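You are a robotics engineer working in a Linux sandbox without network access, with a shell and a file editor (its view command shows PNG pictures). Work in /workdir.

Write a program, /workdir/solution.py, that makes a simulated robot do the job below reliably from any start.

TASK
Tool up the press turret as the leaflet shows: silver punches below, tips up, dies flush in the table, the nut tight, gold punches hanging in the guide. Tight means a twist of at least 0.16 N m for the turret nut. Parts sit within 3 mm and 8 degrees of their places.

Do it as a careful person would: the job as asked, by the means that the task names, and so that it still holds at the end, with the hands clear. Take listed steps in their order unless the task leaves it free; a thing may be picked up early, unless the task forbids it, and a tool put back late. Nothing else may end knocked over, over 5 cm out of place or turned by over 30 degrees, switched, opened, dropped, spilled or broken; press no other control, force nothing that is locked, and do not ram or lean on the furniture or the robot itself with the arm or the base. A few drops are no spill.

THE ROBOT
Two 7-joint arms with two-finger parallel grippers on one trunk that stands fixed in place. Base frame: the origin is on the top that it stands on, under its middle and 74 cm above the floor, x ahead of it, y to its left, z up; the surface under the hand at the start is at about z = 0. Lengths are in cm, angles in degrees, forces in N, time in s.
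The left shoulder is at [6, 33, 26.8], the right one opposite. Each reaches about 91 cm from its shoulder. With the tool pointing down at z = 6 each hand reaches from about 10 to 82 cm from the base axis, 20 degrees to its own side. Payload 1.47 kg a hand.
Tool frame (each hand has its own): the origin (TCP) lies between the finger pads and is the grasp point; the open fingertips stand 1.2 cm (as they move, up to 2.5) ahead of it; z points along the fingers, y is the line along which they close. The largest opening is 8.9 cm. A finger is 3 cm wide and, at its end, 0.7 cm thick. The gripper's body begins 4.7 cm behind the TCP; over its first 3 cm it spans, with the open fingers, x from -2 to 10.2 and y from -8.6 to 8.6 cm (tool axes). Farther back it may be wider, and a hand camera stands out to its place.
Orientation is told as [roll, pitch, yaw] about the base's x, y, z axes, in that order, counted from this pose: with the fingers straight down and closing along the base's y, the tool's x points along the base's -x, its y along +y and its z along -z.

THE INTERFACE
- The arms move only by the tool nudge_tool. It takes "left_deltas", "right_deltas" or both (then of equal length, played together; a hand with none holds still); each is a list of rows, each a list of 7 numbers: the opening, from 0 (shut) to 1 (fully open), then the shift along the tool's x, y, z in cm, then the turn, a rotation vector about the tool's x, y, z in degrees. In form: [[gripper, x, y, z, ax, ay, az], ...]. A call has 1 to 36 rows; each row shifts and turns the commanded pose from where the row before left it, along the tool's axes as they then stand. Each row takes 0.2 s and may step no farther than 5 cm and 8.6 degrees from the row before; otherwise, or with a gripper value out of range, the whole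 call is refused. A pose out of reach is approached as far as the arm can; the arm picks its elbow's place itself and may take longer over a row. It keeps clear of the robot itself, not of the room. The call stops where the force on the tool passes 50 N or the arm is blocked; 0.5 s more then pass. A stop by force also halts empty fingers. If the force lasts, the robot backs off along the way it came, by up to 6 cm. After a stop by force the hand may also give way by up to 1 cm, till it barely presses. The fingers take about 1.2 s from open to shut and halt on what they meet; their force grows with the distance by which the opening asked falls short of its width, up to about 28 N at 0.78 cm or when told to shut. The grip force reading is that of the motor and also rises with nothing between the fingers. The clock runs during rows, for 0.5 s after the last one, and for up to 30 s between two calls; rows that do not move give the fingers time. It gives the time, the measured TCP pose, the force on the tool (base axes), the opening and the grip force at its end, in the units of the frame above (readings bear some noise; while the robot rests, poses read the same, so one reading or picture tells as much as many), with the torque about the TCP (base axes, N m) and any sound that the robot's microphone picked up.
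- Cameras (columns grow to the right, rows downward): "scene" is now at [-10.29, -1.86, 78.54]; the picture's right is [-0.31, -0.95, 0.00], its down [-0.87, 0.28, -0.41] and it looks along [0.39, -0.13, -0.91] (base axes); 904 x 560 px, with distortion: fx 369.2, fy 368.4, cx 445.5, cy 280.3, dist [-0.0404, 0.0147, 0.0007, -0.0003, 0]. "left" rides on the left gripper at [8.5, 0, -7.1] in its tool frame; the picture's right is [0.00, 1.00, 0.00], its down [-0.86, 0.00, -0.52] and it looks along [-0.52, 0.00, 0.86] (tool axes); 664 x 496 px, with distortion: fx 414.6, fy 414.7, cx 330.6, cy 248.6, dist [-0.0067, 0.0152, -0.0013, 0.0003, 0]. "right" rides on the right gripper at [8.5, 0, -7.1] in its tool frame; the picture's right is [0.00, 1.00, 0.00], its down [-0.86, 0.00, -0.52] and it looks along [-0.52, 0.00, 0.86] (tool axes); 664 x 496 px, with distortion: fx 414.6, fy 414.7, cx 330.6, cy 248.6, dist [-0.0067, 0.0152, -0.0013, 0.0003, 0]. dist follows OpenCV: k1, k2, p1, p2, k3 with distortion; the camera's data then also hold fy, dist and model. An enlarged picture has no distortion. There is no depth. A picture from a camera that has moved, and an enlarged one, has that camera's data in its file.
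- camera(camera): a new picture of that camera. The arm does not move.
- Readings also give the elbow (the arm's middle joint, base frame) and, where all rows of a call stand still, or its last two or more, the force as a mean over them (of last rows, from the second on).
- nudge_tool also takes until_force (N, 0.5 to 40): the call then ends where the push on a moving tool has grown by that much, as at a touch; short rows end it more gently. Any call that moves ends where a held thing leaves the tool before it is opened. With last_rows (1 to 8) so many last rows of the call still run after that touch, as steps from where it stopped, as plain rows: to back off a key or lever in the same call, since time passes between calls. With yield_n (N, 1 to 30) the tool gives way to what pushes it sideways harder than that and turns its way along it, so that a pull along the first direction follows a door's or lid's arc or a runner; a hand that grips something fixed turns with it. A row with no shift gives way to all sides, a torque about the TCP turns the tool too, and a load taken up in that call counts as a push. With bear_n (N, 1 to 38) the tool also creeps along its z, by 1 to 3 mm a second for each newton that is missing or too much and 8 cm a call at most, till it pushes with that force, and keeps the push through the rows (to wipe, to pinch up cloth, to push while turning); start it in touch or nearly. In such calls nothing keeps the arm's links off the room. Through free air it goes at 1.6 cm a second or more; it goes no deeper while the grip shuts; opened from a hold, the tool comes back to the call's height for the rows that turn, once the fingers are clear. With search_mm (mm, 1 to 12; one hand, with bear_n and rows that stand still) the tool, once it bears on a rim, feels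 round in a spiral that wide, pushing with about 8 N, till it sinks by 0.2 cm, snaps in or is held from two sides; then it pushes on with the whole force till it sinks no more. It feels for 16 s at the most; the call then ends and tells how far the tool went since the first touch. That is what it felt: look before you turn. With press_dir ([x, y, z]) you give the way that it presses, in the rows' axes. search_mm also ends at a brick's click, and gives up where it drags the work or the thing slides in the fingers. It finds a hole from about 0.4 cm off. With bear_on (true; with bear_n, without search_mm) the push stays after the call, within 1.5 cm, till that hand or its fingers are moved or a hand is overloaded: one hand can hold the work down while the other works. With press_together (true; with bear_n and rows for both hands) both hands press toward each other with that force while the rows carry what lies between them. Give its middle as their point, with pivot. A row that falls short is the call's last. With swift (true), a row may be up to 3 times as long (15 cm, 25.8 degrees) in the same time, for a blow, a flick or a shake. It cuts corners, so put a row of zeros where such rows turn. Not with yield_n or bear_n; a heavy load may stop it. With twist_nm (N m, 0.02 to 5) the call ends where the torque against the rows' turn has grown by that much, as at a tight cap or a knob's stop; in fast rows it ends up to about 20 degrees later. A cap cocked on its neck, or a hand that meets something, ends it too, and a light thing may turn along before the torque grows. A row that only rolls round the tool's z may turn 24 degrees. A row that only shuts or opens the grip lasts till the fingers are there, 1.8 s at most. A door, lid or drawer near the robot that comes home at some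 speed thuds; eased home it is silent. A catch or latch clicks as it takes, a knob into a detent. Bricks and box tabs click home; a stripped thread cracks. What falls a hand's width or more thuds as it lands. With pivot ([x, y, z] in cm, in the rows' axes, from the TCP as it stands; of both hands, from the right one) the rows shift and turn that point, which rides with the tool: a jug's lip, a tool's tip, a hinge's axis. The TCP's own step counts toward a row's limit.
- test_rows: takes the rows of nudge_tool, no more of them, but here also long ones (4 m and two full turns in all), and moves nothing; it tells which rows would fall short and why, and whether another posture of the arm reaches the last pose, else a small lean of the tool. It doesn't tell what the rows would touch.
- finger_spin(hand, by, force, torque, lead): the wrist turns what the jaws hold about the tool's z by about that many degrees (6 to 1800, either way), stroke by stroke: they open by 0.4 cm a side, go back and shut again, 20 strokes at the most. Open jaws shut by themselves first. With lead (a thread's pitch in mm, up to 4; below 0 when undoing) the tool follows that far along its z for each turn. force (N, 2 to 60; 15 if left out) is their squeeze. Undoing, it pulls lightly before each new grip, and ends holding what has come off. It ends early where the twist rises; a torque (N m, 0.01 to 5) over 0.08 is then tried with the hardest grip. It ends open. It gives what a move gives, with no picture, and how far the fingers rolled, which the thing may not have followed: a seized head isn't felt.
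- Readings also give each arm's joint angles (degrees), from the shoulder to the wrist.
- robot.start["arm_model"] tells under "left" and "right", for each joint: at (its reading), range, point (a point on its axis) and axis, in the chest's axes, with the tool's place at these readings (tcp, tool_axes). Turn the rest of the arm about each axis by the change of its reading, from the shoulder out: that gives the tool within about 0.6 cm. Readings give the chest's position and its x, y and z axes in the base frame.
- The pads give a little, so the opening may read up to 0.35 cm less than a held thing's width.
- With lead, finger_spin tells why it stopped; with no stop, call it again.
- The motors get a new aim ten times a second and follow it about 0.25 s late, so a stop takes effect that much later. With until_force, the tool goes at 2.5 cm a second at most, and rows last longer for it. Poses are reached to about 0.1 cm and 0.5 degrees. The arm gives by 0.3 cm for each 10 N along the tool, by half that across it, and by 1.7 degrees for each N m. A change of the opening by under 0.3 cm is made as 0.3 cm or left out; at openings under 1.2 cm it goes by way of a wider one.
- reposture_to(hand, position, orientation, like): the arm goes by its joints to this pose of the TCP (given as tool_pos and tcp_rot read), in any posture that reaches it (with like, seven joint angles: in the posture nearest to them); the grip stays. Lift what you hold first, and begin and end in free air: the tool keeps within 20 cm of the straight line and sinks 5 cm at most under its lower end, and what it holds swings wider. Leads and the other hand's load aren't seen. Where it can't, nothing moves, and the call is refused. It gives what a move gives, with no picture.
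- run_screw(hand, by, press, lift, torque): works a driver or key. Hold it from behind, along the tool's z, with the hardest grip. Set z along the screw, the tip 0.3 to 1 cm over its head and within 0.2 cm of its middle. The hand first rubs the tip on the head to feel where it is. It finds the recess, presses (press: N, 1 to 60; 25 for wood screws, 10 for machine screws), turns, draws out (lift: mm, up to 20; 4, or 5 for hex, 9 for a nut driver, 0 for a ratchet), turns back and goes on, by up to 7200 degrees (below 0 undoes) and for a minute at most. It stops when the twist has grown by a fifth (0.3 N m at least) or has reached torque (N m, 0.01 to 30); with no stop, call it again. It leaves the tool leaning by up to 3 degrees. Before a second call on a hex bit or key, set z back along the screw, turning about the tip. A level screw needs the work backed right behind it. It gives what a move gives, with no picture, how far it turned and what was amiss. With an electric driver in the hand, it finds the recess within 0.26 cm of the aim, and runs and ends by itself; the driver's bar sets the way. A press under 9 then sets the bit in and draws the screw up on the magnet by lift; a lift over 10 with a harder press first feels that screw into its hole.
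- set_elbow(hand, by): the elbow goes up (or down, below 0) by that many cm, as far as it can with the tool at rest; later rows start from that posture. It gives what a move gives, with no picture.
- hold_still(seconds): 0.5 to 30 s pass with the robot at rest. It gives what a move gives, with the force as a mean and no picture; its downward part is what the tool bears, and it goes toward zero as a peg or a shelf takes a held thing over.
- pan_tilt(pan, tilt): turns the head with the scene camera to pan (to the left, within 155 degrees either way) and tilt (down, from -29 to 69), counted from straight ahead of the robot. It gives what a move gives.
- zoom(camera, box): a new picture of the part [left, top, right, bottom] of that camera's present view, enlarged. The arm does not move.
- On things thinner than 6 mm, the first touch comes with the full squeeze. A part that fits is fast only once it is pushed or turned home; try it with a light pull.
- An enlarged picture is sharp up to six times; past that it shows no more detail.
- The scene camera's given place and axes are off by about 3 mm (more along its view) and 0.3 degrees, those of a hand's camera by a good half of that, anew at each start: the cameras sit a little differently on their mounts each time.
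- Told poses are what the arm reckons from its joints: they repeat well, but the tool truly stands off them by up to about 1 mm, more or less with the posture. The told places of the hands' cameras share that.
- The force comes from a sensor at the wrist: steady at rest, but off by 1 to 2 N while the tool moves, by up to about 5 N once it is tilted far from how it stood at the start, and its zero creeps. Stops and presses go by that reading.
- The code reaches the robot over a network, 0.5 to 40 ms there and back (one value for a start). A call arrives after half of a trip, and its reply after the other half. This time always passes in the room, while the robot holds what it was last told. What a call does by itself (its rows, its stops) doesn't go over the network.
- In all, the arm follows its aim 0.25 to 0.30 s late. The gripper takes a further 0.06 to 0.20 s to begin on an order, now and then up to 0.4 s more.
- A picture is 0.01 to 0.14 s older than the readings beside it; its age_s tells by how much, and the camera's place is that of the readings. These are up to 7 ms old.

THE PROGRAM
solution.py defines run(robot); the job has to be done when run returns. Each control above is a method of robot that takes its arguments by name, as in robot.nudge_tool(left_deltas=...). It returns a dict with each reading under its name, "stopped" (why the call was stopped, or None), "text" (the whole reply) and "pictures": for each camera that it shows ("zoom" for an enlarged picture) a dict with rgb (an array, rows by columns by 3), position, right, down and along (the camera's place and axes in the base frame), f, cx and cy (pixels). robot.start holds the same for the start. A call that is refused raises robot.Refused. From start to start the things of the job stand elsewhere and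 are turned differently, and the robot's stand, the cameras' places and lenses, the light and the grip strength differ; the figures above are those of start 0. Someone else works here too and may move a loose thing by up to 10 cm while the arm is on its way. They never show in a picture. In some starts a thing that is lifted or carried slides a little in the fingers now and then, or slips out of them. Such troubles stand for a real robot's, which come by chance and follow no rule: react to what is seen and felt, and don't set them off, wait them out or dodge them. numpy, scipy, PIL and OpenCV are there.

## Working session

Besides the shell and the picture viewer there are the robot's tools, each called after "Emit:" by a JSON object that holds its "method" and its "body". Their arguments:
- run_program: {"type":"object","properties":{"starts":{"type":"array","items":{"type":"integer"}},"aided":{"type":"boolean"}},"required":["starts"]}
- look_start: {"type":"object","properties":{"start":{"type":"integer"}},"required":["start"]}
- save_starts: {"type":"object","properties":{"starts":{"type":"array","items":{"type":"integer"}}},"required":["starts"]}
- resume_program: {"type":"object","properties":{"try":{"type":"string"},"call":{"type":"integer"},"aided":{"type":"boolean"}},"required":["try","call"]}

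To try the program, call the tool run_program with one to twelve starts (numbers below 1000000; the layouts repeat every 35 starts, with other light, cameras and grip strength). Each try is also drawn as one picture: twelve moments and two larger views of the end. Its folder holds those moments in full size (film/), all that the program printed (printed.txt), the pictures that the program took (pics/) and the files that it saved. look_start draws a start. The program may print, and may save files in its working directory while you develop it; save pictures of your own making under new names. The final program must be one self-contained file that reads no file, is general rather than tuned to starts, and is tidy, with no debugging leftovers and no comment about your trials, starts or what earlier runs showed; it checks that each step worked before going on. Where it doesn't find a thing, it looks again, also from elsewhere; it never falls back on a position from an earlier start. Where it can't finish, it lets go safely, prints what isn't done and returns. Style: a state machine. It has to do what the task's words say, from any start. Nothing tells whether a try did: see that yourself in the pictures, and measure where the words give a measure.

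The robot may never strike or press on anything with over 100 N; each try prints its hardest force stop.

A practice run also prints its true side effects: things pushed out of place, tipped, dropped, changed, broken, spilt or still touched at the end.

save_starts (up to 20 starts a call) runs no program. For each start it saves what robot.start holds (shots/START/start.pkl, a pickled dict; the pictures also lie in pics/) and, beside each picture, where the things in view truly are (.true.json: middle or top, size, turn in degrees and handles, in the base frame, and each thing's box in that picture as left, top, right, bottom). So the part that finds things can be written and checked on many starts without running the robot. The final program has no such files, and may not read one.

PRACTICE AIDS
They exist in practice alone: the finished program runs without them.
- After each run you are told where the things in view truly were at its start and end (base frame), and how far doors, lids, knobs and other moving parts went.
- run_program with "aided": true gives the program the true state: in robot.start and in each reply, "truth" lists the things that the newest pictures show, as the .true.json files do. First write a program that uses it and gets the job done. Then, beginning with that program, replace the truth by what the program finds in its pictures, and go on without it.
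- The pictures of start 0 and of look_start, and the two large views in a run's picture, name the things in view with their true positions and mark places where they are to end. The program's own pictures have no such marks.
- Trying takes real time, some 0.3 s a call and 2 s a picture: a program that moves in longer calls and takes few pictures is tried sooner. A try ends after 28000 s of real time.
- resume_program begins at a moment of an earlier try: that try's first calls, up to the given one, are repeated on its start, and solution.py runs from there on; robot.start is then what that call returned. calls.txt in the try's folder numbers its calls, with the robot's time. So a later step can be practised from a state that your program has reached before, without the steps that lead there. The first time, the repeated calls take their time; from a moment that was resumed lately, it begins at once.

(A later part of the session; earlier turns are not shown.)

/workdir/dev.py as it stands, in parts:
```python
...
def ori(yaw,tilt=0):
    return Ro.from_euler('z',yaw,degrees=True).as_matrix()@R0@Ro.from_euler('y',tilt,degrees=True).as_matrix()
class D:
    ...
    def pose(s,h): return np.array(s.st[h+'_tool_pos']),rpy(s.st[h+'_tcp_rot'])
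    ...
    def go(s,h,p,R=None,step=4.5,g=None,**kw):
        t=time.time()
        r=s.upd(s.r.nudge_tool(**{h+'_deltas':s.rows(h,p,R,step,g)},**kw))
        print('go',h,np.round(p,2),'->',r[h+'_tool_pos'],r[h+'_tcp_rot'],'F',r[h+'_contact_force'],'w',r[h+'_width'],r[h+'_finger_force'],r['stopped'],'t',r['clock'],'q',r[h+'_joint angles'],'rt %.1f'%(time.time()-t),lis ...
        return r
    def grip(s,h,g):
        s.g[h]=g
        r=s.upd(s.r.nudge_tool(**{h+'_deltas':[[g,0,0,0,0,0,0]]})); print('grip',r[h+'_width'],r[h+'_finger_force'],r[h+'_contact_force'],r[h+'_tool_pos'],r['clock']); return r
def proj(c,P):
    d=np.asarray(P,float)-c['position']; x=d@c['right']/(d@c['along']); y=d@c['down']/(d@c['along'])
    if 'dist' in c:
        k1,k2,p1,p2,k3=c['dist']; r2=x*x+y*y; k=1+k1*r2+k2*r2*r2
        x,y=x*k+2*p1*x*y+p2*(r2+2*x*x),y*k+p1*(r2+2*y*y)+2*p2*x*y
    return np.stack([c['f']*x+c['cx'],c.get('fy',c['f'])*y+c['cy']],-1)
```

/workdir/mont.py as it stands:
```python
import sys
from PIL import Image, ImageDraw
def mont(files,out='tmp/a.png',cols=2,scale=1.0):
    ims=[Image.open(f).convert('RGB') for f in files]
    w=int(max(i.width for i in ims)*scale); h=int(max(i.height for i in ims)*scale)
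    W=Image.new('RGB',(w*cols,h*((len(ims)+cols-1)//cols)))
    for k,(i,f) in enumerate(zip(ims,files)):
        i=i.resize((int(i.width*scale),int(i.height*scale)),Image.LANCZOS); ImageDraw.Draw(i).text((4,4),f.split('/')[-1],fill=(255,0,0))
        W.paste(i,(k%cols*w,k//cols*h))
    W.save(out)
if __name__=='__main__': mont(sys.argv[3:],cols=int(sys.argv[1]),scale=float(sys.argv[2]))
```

View /workdir/tmp/a.png

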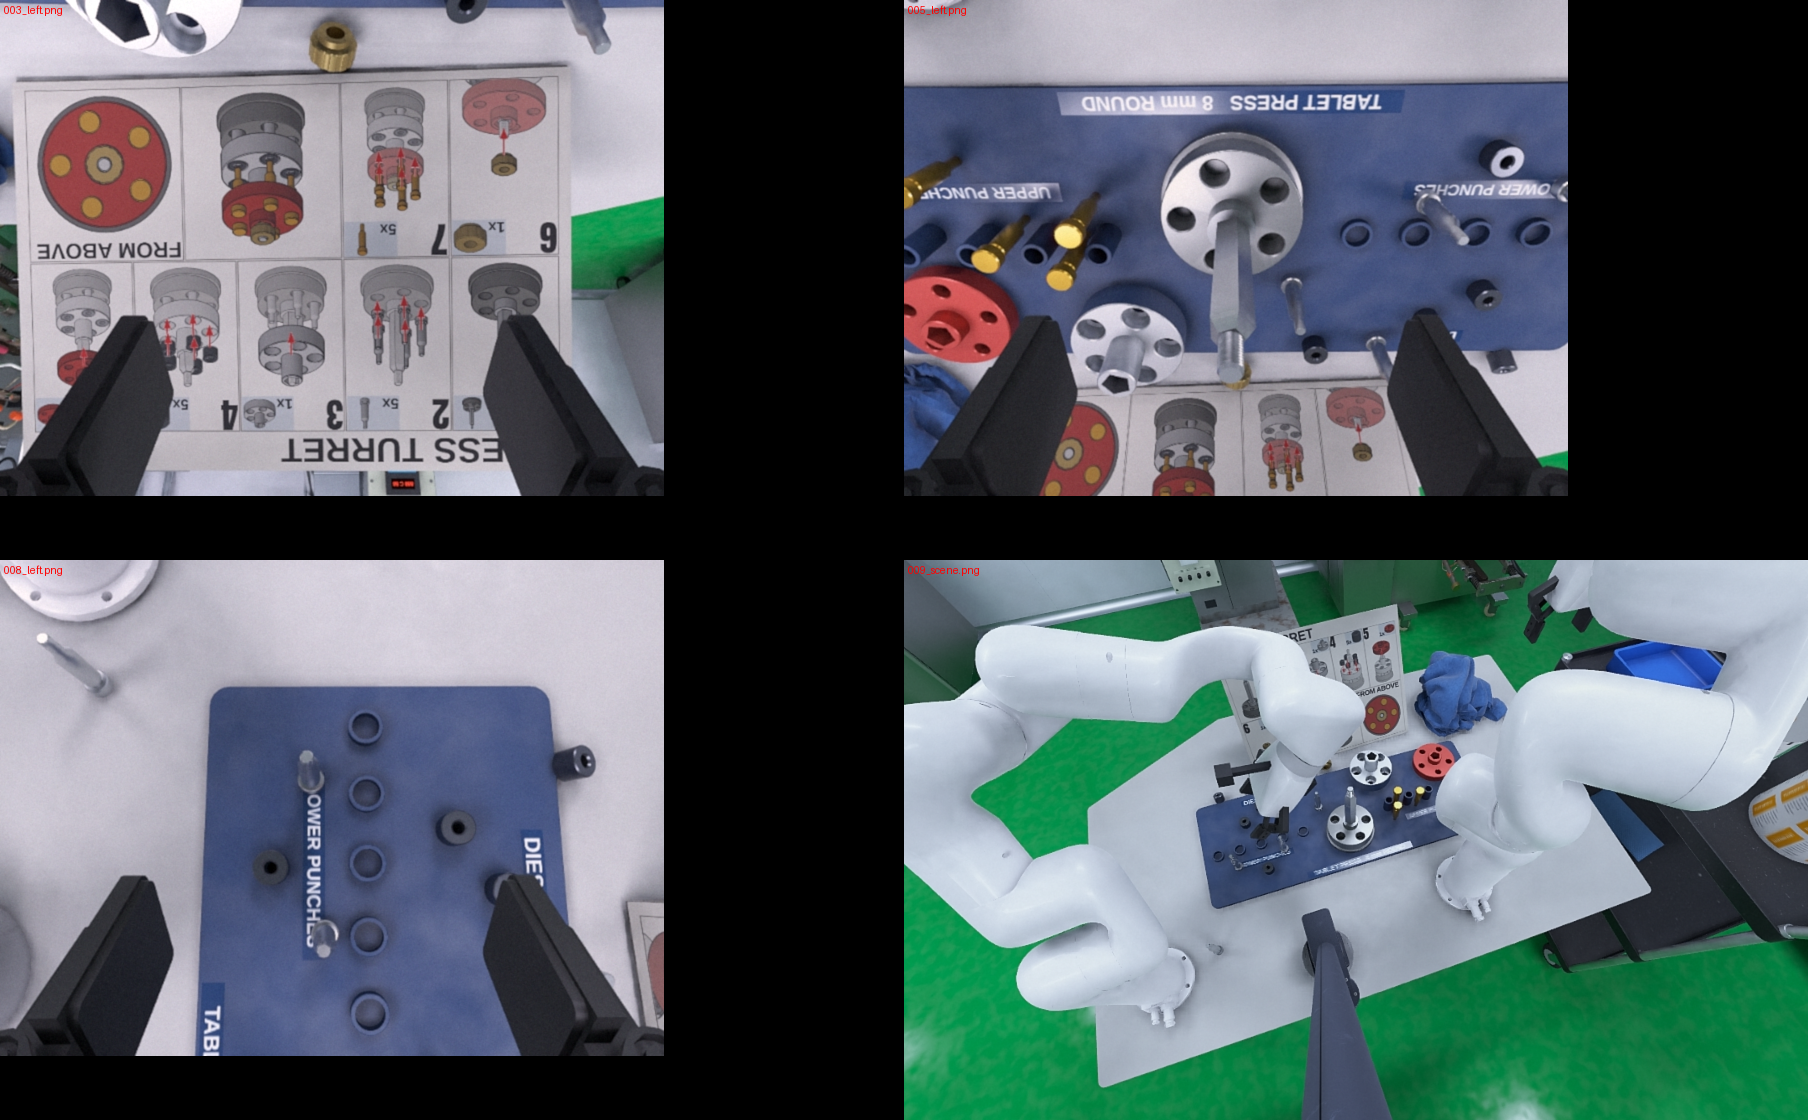

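```bash
cd /workdir; cat >> dev.py <<'E'
CAMP=np.array([8.5,0,-7.1]); CAMR=np.array([[0,1,0],[-.857,0,-.515],[-.515,0,.857]])
def camnow(d,h):
    p,R=d.pose(h); A=CAMR@R.T
    return dict(position=p+R@CAMP,right=A[0],down=A[1],along=A[2],f=414.6,cx=330.6,cy=248.6)
def zoomat(d,h,P,half):
    c=camnow(d,h); uv=proj(c,P); k=half*414.6/((np.array(P)-c['position'])@c['along'])
    box=[uv[0]-k*4/3,uv[1]-k,uv[0]+k*4/3,uv[1]+k]
    box=[max(0,box[0]),max(0,box[1]),min(664,box[2]),min(496,box[3])]
    r=d.r.zoom(camera=h,box=[float(b) for b in box]); print('zoom',P,np.round(box),r['text'][-200:].replace('\n',' ')); return r
def lookpose(P,yaw,tilt,dist,off=0):
    R=ori(yaw,tilt); v=R@(CAMR[2]+off*CAMR[1]); v/=np.linalg.norm(v)
    return np.array(P)-dist*v-R@CAMP,R
E
cat > solution.py <<'E'
import sys,os; sys.path.insert(0,'/workdir')
from dev import *
def run(robot):
    d=D(robot)
    d.go('left',[30,10,34],ori(0))
    # hub from the left
    d.go('left',*lookpose([25.5,-13,10],-45,-35,32,0.0)); zoomat(d,'left',[25.5,-13,10],11); zoomat(d,'left',[25.5,-13,16.5],3.5); zoomat(d,'left',[25.5,-13,3.5],5)
    zoomat(d,'left',[33.9,-7.7,4.2],4);  zoomat(d,'left',[39.3,-22.8,4.4],5); zoomat(d,'left',[25.3,-24,4.2],4)
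    d.go('left',*lookpose([33.9,-7.7,4.2],-45,-25,22,0.0)); zoomat(d,'left',[33.9,-7.7,4.2],4);zoomat(d,'left',[41.7,-4.9,1.7],2.5); zoomat(d,'left',[45.1,-12.8,1.5],2.5)
    d.go('left',[30,10,34],ori(0))
    d.go('left',*lookpose([25.5,-13,3.8],0,31,32,0.0)); zoomat(d,'left',[25.5,-13,3.8],6);zoomat(d,'left',[25.5,-13,17],2)
    d.go('left',*lookpose([39.3,-22.8,4],0,31,25,0.0)); zoomat(d,'left',[39.3,-22.8,4],6)
    d.go('left',[30,20,34],ori(0))
    d.go('right',*lookpose([37.1,-38.9,3],0,31,25,0.0)); zoomat(d,'right',[37.1,-38.9,3],6)
    d.go('right',[25,-50,30],ori(45))
    d.go('right',*lookpose([37.1,-38.9,3],80,-25,25,0.0)); zoomat(d,'right',[37.1,-38.9,3],5);zoomat(d,'right',[39.3,-22.8,4.4],5); robot.camera(camera='right');zoomat(d,'right',[27.3,-30.2,4.2],4)
E
```

```text
(no output)
```

Emit:
{"method": "run_program", "body": {"starts": [0]}}

```text
start 0: the program ran to its end; ended at 23 s after 27 calls; force stops 0; side effects: none; picture: runs/006_start0/film.png
truly, at the start (base frame, cm): die table middle [39.3, -22.8, 4.4], turned 17.0 degrees; punch guide middle [37.1, -38.9, 2.6], turned 101.0 degrees; lower punch middle [33.9, -7.7, 4.2], turned -122.0 degrees; turret die middle [22.1, 7.2, 1.7], turned -91.0 degrees; lower punch middle [25.8, 2.7, 4.2], turned 146.0 degrees; turret die middle [41.7, -4.9, 1.7], turned -114.0 degrees; upper punch middle [27.3, -30.2, 4.2], turned -99.0 degrees; lower punch middle [41.0, 1.1, 4.2], turned 87.0 degrees; turret die middle [38.3, 5.6, 1.7], turned -100.0 degrees; upper punch middle [25.3, -24.0, 4.2], turned 151.0 degrees; lower punch middle [24.8, 13.5, 4.2], turned 149.0 degrees; turret die middle [35.0, 9.9, 1.7], turned 101.0 degrees; upper punch middle [28.9, -25.4,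 4.2], turned 79.0 degrees; lower punch middle [8.3, 21.3, 3.4], turned -80.0 degrees; turret die middle [44.0, 14.7, 1.3], turned -81.0 degrees; turret nut middle [45.1, -12.8, 1.5], turned -98.0 degrees
truly, at the end (base frame, cm): die table middle [39.3, -22.8, 4.4], turned 17.0 degrees; punch guide middle [37.1, -38.9, 2.6], turned 101.0 degrees; lower punch middle [33.9, -7.7, 4.2], turned -122.0 degrees; turret die middle [22.1, 7.2, 1.7], turned -91.0 degrees; upper punch middle [22.3, -34.2, 4.2], turned 126.0 degrees; lower punch middle [25.8, 2.7, 4.2], turned 146.0 degrees; turret die middle [41.7, -4.9, 1.7], turned -114.0 degrees; upper punch middle [27.3, -30.2, 4.2], turned -99.0 degrees; lower punch middle [41.0, 1.1, 4.2], turned 87.0 degrees; turret die middle [38.3, 5.6, 1.7], turned -100.0 degrees; upper punch middle [25.3, -24.0, 4.2], turned 151.0 degrees; lower punch middle [24.8, 13.5, 4.2], turned 149.0 degrees; turret die middle [35.0, 9.9, 1.7], turned 101.0 degrees; upper punch middle [28.9, -25.4, 4.2], turned 79.0 degrees; lower punch middle [8.3, 21.3, 3.4], turned -80.0 degrees; turret die middle [44.0, 14.7, 1.3], turned -81.0 degrees
245.] 5.46 times; it has an f, cx and cy of its own
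zoom [39.3, -22.8, 4.4] [299. 221. 411. 305.] 5.94 times; it has an f, cx and cy of its own
zoom [25.3, -24, 4.2] [199. 187. 305. 267.] 6.21 times; it has an f, cx and cy of its own
go left [28.57 -2.37 13.66] -> [28.55, -2.38, 13.78] [0.2, -25.0, -45.2] F [0.4, 0.0, 0.2] w 8.87 0.1 None t 6.4 q [41.3, -13.2, 17.2, 157.0, -10.2, 11.5, -156.6] rt 1.2 []
zoom [33.9, -7.7, 4.2] [231. 172. 431. 322.] 3.31 times; it has an f, cx and cy of its own
zoom [41.7, -4.9, 1.7] [396. 206. 501. 284.] 6.33 times; it has an f, cx and cy of its own
zoom [45.1, -12.8, 1.5] [343. 269. 427. 331.] 7.95 times; it has an f, cx and cy of its own
go left [30 10 34] -> [30.1, 10.08, 33.93] [-0.1, -0.1, -0.1] F [0.4, -0.1, 0.2] w 8.87 0.0 None t 9.2 q [34.2, -28.7, 7.1, 125.3, 3.4, 83.1, -140.1] rt 1.4 []
go left [ 29.13 -13.    25.34] -> [29.27, -12.99, 25.42] [0.1, 31.1, 0.1] F [0.2, 0.2, 0.1] w 8.87 0.3 None t 11.8 q [40.3, 23.4, 14.7, 84.5, 19.2, 91.6, -127.8] rt 1.3 []
zoom [25.5, -13, 3.8] [227. 170. 433. 325.] 3.21 times; it has an f, cx and cy of its own
zoom [25.5, -13, 17] [272. 202. 389. 290.] 5.67 times; it has an f, cx and cy of its own
go left [ 42.93 -22.8   18.54] -> [38.91, -19.81, 20.52] [-0.1, 31.0, 0.2] F [0.2, 0.3, 0.4] w 8.87 0.2 None t 13.4 q [44.4, 63.4, 16.3, 26.0, 11.0, 109.9, -123.4] rt 1.1 []
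zoom [39.3, -22.8, 4] [162. 218. 408. 402.] 2.70 times; it has an f, cx and cy of its own
go left [30 20 34] -> [30.05, 19.83, 33.99] [0.2, -0.1, 0.0] F [0.3, -0.3, 0.3] w 8.87 0.0 None t 17.0 q [22.4, -40.0, 4.3, 132.7, 2.6, 87.2, -154.4] rt 1.9 []
go right [ 40.73 -38.9   17.54] -> [40.79, -38.94, 17.55] [0.2, 31.1, 0.0] F [0.5, -0.3, 0.8] w 8.87 0.0 None t 19.1 q [-18.2, 6.9, 11.3, 117.2, -4.5, 87.0, 175.0] rt 1.4 []
zoom [37.1, -38.9, 3] [198. 149. 463. 347.] 2.50 times; it has an f, cx and cy of its own
go right [ 25 -50  30] -> [24.84, -49.96, 29.89] [-0.1, -0.1, 45.0] F [0.5, 0.1, -0.5] w 8.87 0.0 None t 21.0 q [-21.9, -47.3, -13.6, 142.3, -9.9, 84.0, 104.7] rt 1.1 []
go right [ 35.36 -48.77  14.14] -> [35.44, -48.79, 14.25] [0.0, -24.7, 80.1] F [0.0, 0.1, -1.0] w 8.87 0.1 None t 22.8 q [3.5, -13.2, -43.5, 142.9, 14.5, 59.7, 52.8] rt 1.0 []
zoom [37.1, -38.9, 3] [221. 166. 442. 331.] 3.01 times; it has an f, cx and cy of its own
zoom [39.3, -22.8, 4.4] [265. 307. 411. 417.] 4.52 times; it has an f, cx and cy of its own
zoom [27.3, -30.2, 4.2] [412. 260. 559. 371.] 4.51 times; it has an f, cx and cy of its own
```

```bash
cd /workdir; ls runs/006_start0/pics/*.png | tail -n +4; python3 mont.py 3 0.9 $(ls runs/006_start0/pics/*.png | tail -n +4 | head -9); cp tmp/a.png tmp/b.png;  python3 mont.py 3 0.9 $(ls runs/006_start0/pics/*.png | tail -n +13)
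```

```text
runs/006_start0/pics/003_zoom.png
runs/006_start0/pics/004_zoom.png
runs/006_start0/pics/005_zoom.png
runs/006_start0/pics/006_zoom.png
runs/006_start0/pics/007_zoom.png
runs/006_start0/pics/008_zoom.png
runs/006_start0/pics/011_zoom.png
runs/006_start0/pics/012_zoom.png
runs/006_start0/pics/013_zoom.png
runs/006_start0/pics/017_zoom.png
runs/006_start0/pics/018_zoom.png
runs/006_start0/pics/020_zoom.png
runs/006_start0/pics/024_zoom.png
runs/006_start0/pics/028_zoom.png
runs/006_start0/pics/029_zoom.png
runs/006_start0/pics/030_right.png
runs/006_start0/pics/031_zoom.png
```

View /workdir/tmp/b.png

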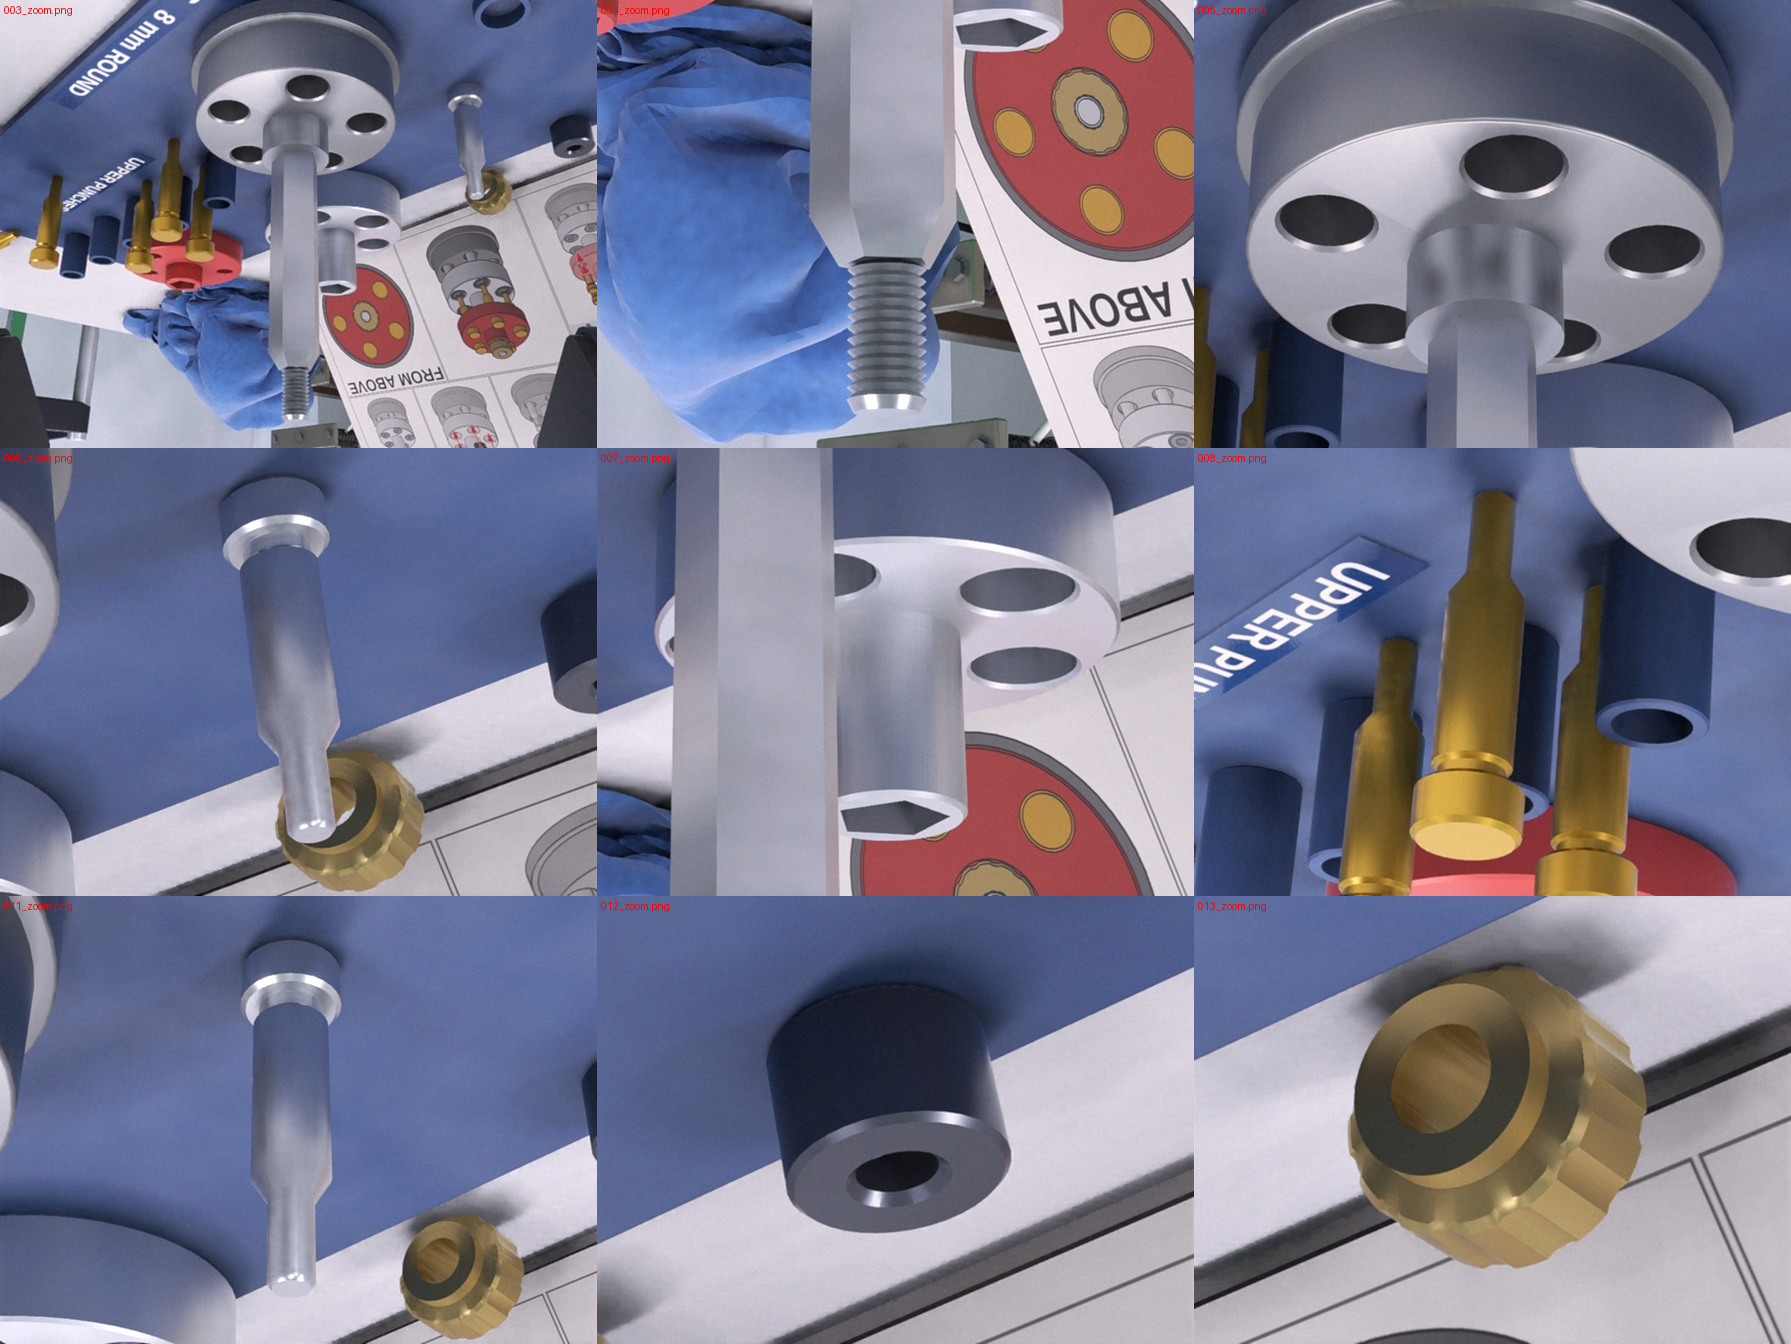

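View /workdir/tmp/a.png

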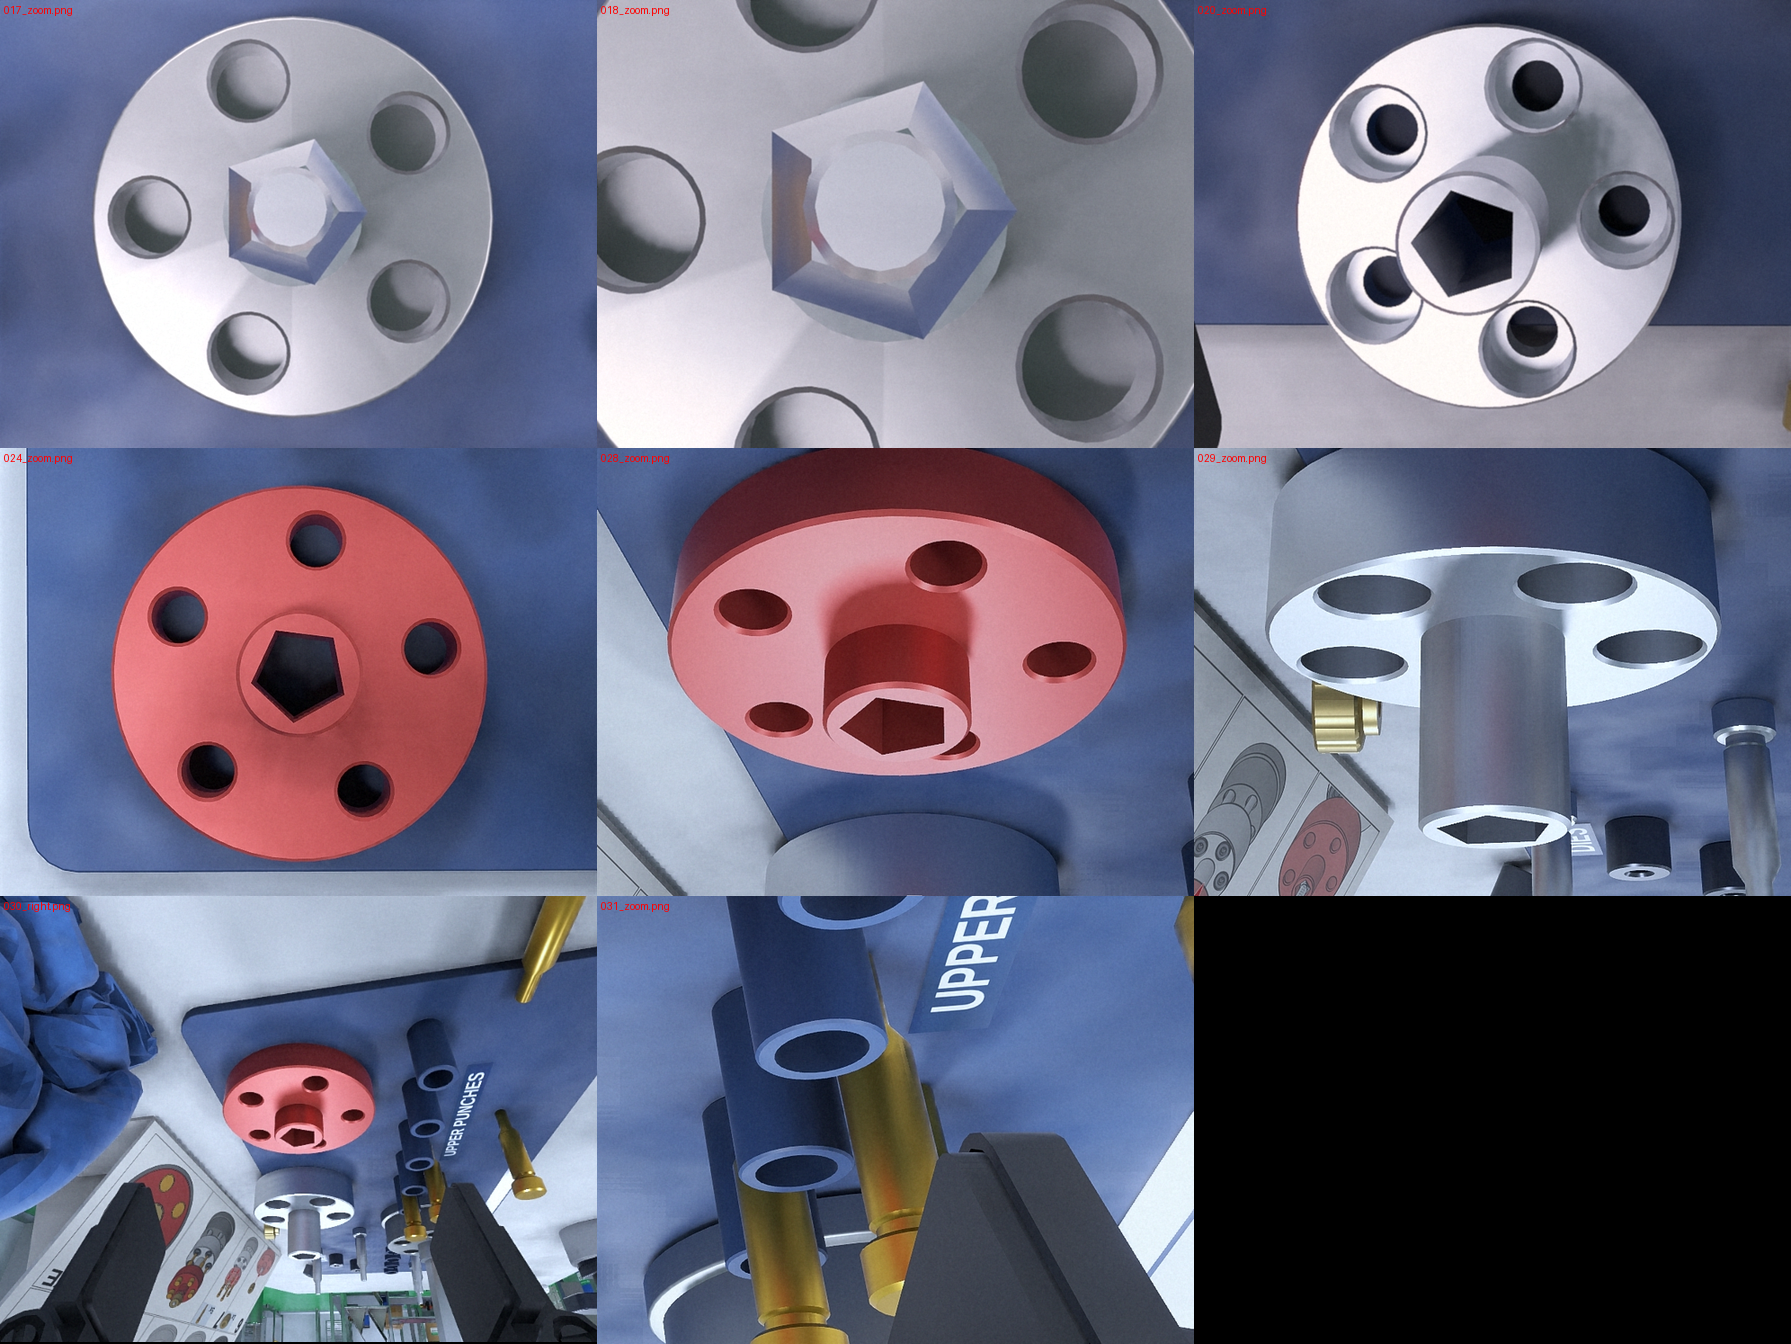

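```bash
cd /workdir; cat > rect.py <<'E'
import json,cv2,numpy as np
from dev import proj
def load(f):
    c=json.load(open(f.replace('.png','.json'))); c={k:(np.array(v) if isinstance(v,list) else v) for k,v in c.items()}
    c['rgb']=cv2.imread(f)[...,::-1].copy(); return c
def rect(c,o,ex,ey,xr,yr,s,grid=0.5):
    xs=np.arange(xr[0],xr[1],1/s); ys=np.arange(yr[1],yr[0],-1/s)
    P=np.array(o)+xs[None,:,None]*np.array(ex)+ys[:,None,None]*np.array(ey)
    uv=proj(c,P).astype(np.float32)
    im=cv2.remap(c['rgb'],uv[...,0],uv[...,1],cv2.INTER_CUBIC)
    ov=im.copy()
    if grid:
      for x in np.arange(np.ceil(xr[0]/grid)*grid,xr[1],grid):
        i=int(round((x-xr[0])*s)); cv2.line(ov,(i,0),(i,im.shape[0]),(0,255,0) if abs(x-round(x))<1e-3 else (0,140,0),1)
        if abs(x-round(x))<1e-3: cv2.putText(im,'%d'%round(x),(i+2,12),0,.45,(255,0,0),1);cv2.putText(ov,'%d'%round(x),(i+2,12),0,.45,(255,0,0),1)
      for y in np.arange(np.ceil(yr[0]/grid)*grid,yr[1],grid):
        i=int(round((yr[1]-y)*s)); cv2.line(ov,(0,i),(im.shape[1],i),(0,255,0) if abs(y-round(y))<1e-3 else (0,140,0),1)
        if abs(y-round(y))<1e-3: cv2.putText(im,'%d'%round(y),(2,i-2),0,.45,(255,0,0),1);cv2.putText(ov,'%d'%round(y),(2,i-2),0,.45,(255,0,0),1)
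    return cv2.addWeighted(im,.7,ov,.3,0)
def side(c,xy,w,zr,s):
    v=np.array([*xy,0])-c['position']; v[2]=0; v/=np.linalg.norm(v)
    return rect(c,[*xy,0],[v[1],-v[0],0],[0,0,1],(-w,w),zr,s)
def save(ims,out='tmp/a.png'):
    h=max(i.shape[0] for i in ims)
    cv2.imwrite(out,np.hstack([np.pad(i,((0,h-i.shape[0]),(0,4),(0,0))) for i in ims])[...,::-1])
E
python3 -c "
from rect import *
L=lambda n:load(f'runs/006_start0/pics/{n:03d}_zoom.png')
save([side(L(3),(25.5,-13),2,(0,20),50),side(L(4),(25.5,-13),1.6,(14,20),160),side(L(11),(33.9,-7.7),1.3,(0,8.3),120),side(L(8),(25.3,-24),1.3,(0,8.3),120)])
save([side(L(5),(25.5,-13),6,(-1,8),70),side(L(29),(39.3,-22.8),5.6,(0,9),70)],'tmp/b.png')
"
```

```text
(no output)
```

View /workdir/tmp/a.png

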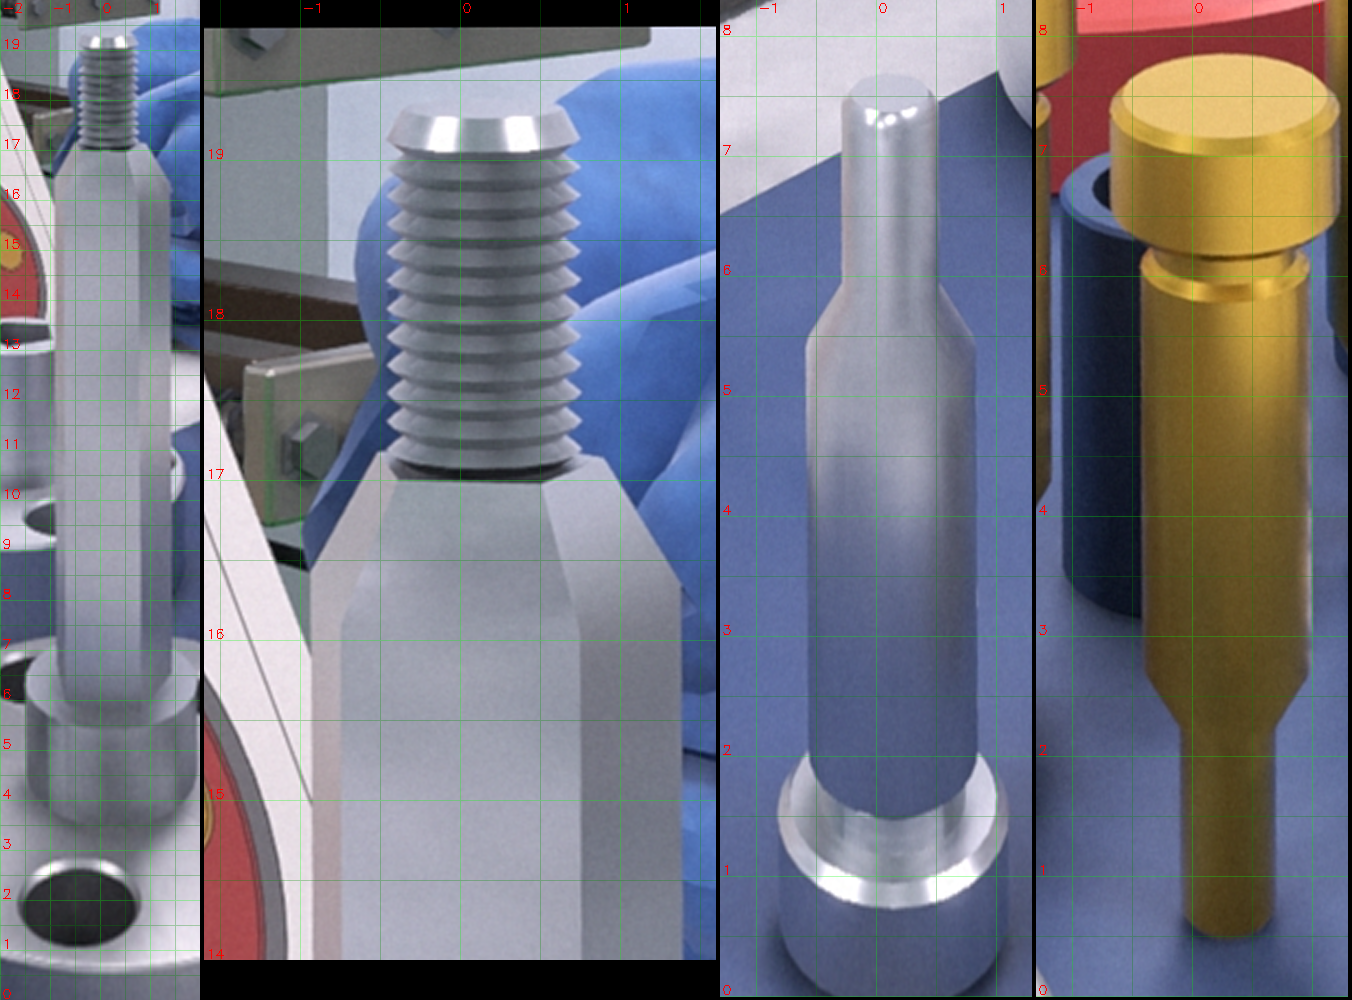

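View /workdir/tmp/b.png

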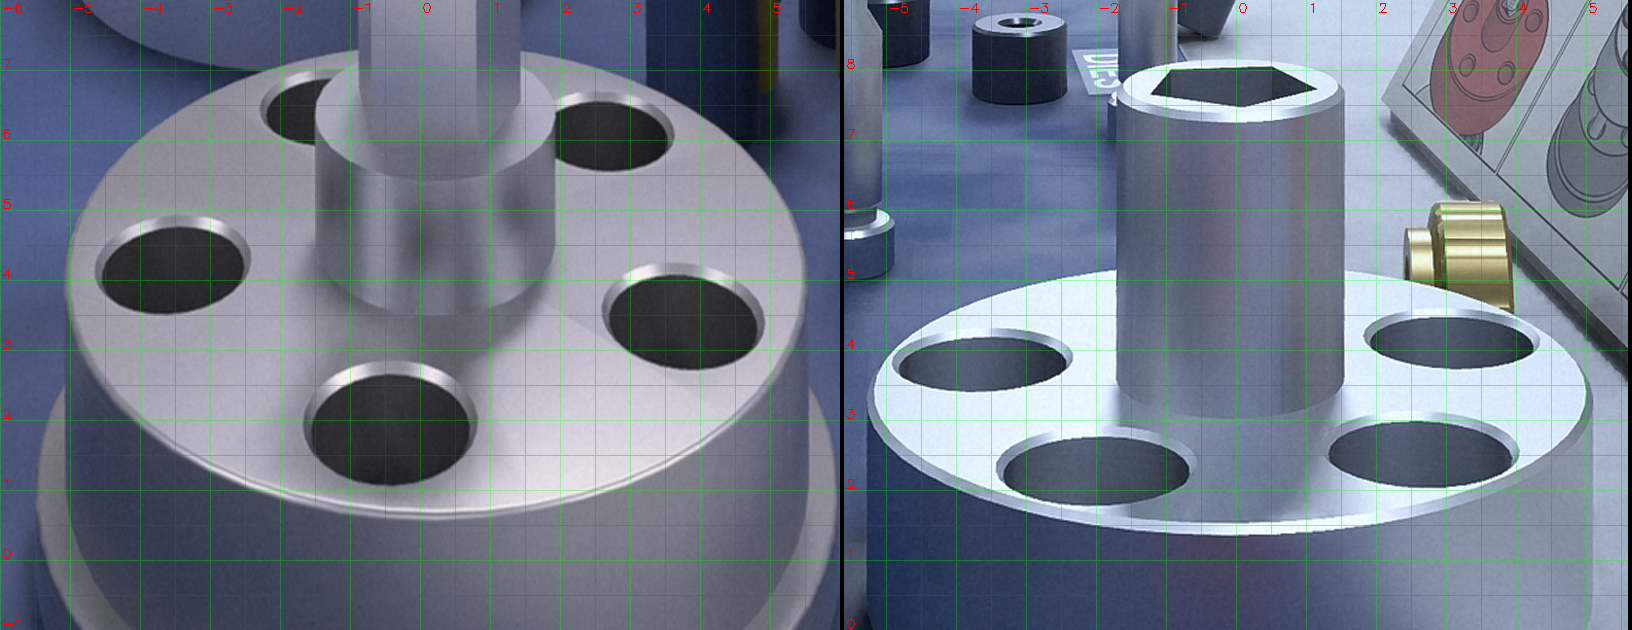

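```bash
cd /workdir; cat > solution.py <<'E'
import sys,os; sys.path.insert(0,'/workdir')
from dev import *
def zs(robot,c,P,half):
    uv=proj(c,P); k=half*c['f']/((np.array(P)-c['position'])@c['along'])
    return robot.zoom(camera='scene',box=[float(x) for x in (uv[0]-k*1.6,uv[1]-k,uv[0]+k*1.6,uv[1]+k)])
def run(robot):
    d=D(robot); log=[]
    c=robot.start['pictures']['scene']
    d.go('left',[22,5,30],ori(90,0))
    R=ori(180,-33)
    d.go('left',[22,0,28],R)
    for g in (1,.7,.45,.3,.15,0):
        d.grip('left',g); p,R=d.pose('left'); r=zs(robot,c,p-2*R[:,2],7); log.append((p,R,d.st['left_width'],r['pictures']['zoom']))
    p,R=d.pose('left'); r=zs(robot,c,p-12*R[:,2],18); log.append((p,R,d.st['left_width'],r['pictures']['zoom']))
    d.go('left',[22,0,28],R@Ro.from_euler('z',90,degrees=True).as_matrix())
    for g in (0,.3):
        d.grip('left',g); p,R=d.pose('left'); r=zs(robot,c,p-4*R[:,2],9); log.append((p,R,d.st['left_width'],r['pictures']['zoom']))
    p,R=d.pose('left'); r=zs(robot,c,p-12*R[:,2],18); log.append((p,R,d.st['left_width'],r['pictures']['zoom']))
    for g in (0,.15,.3,.45):
        d.grip('left',g); robot.camera(camera='left')
    pickle.dump(log,open('log.pkl','wb'))
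    print(robot.test_rows(left_deltas=[[1,0,0,5,0,0,0],[1,0,50,0,0,0,0],[1,0,50,0,0,0,0]]))
E
```

```text
(no output)
```

Emit:
{"method": "run_program", "body": {"starts": [0]}}

```text
start 0: the program ran to its end; ended at 23 s after 30 calls; force stops 0; side effects: none; picture: runs/007_start0/film.png
truly, at the start (base frame, cm): die table middle [39.3, -22.8, 4.4], turned 17.0 degrees; punch guide middle [37.1, -38.9, 2.6], turned 101.0 degrees; lower punch middle [33.9, -7.7, 4.2], turned -122.0 degrees; turret die middle [22.1, 7.2, 1.7], turned -91.0 degrees; lower punch middle [25.8, 2.7, 4.2], turned 146.0 degrees; turret die middle [41.7, -4.9, 1.7], turned -114.0 degrees; upper punch middle [27.3, -30.2, 4.2], turned -99.0 degrees; lower punch middle [41.0, 1.1, 4.2], turned 87.0 degrees; turret die middle [38.3, 5.6, 1.7], turned -100.0 degrees; upper punch middle [25.3, -24.0, 4.2], turned 151.0 degrees; lower punch middle [24.8, 13.5, 4.2], turned 149.0 degrees; turret die middle [35.0, 9.9, 1.7], turned 101.0 degrees; upper punch middle [28.9, -25.4, 4.2], turned 79.0 degrees; lower punch middle [8.3, 21.3, 3.4], turned -80.0 degrees; turret die middle [44.0, 14.7, 1.3], turned -81.0 degrees; turret nut middle [45.1, -12.8, 1.5], turned -98.0 degrees
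truly, at the end (base frame, cm): die table middle [39.3, -22.8, 4.4], turned 17.0 degrees; punch guide middle [37.1, -38.9, 2.6], turned 101.0 degrees; lower punch middle [33.9, -7.7, 4.2], turned -122.0 degrees; turret die middle [22.1, 7.2, 1.7], turned -91.0 degrees; lower punch middle [25.8, 2.7, 4.2], turned 146.0 degrees; turret die middle [41.7, -4.9, 1.7], turned -114.0 degrees; upper punch middle [27.3, -30.2, 4.2], turned -99.0 degrees; turret die middle [38.3, 5.6, 1.7], turned -100.0 degrees; upper punch middle [25.3, -24.0, 4.2], turned 151.0 degrees; lower punch middle [24.8, 13.5, 4.2], turned 149.0 degrees; turret die middle [35.0, 9.9, 1.7], turned 101.0 degrees; upper punch middle [28.9, -25.4, 4.2], turned 79.0 degrees; lower punch middle [8.3, 21.3, 3.4], turned -80.0 degrees; turret die middle [44.0, 14.7, 1.3], turned -81.0 degrees; turret nut middle [45.1, -12.8, 1.5], turned -98.0 degrees; turret hub middle [25.5, -13.0, 10.1], turned -90.0 degrees
go left [22  5 30] -> [21.99, 4.99, 30.0] [-0.2, 0.0, 90.2] F [0.4, -0.2, 0.2] w 8.87 0.1 None t 3.0 q [32.5, -33.7, 21.5, 133.3, 11.8, 78.6, -41.5] rt 1.6 []
go left [22  0 28] -> [21.98, -0.06, 28.04] [-0.3, -33.3, 179.8] F [0.0, 0.1, 0.3] w 8.87 0.0 None t 6.0 q [17.5, -5.7, 29.3, 115.3, 25.8, 94.3, 42.1] rt 1.6 []
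grip 8.87 0.1 [0.0, -0.1, 0.2] [21.98, -0.06, 28.04] 6.8
grip 6.19 0.0 [-0.1, 0.0, 0.4] [21.98, -0.06, 28.03] 8.1
grip 4.01 0.1 [0.2, 0.1, 0.0] [21.98, -0.06, 28.03] 9.3
grip 2.69 0.0 [0.2, 0.0, 0.1] [21.98, -0.06, 28.03] 10.5
grip 1.29 0.1 [0.0, 0.4, 0.0] [21.98, -0.06, 28.02] 11.7
grip 0.0 22.4 [0.3, 0.4, 0.3] [21.98, -0.06, 28.02] 12.9
go left [22  0 28] -> [21.99, 0.03, 28.02] [33.1, 0.1, 89.7] F [0.2, 0.2, 0.4] w 0.0 22.9 None t 16.1 q [21.6, -5.9, 25.2, 115.7, 25.7, 93.8, -48.0] rt 1.8 []
grip 0.0 22.7 [0.3, -0.1, -0.1] [22.0, 0.05, 28.01] 16.8
grip 2.69 0.1 [0.2, -0.2, 0.1] [22.0, 0.05, 28.0] 18.2
grip 0.0 22.4 [0.1, 0.0, -0.2] [22.0, 0.05, 28.0] 19.6
grip 1.29 0.0 [0.2, 0.0, -0.1] [22.0, 0.05, 28.0] 20.8
grip 2.69 0.1 [0.0, 0.0, 0.1] [22.0, 0.05, 28.0] 22.0
grip 4.01 0.2 [0.0, 0.1, -0.1] [22.0, 0.05, 28.0] 23.1
{'stopped': None, 'text': "left hand would fall short: row 2, 3 (row 2: the arm would meet the robot's body; short by 25.2 cm and 0.0 degrees; no clear posture reaches the last pose from here)", 'left hand would fall short': "row 2, 3 (row 2: the arm would meet the robot's body; short by 25.2 cm and 0.0 degrees; no clear posture reaches the last pose from here)", 'pictures': {}}
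```

```bash
cd /workdir; python3 -c "
from rect import *
import pickle
L=pickle.load(open('runs/007_start0/log.pkl','rb'))
A=[rect(c,p,R[:,1],-R[:,2],(-1,9),(-3,8),45) for p,R,w,c in (L[0],L[2],L[3],L[5])]
B=[rect(c,p,R[:,1],-R[:,2],(-10,10),(-3,28),22,1) for p,R,w,c in L[6:7]]+[rect(c,p,R[:,0],-R[:,2],(-12,13),(-3,28),22,1) for p,R,w,c in L[9:10]]+[rect(c,p,R[:,0],-R[:,2],(-5,12),(-3,12),45) for p,R,w,c in L[7:8]]
save(A,'tmp/a.png'); save(B,'tmp/b.png')
from PIL import Image
a=Image.open('tmp/a.png');b=Image.open('tmp/b.png');W=Image.new('RGB',(max(a.width,b.width),a.height+b.height));W.paste(a,(0,0));W.paste(b,(0,a.height));W.save('tmp/a.png')
"
```

```text
(no output)
```

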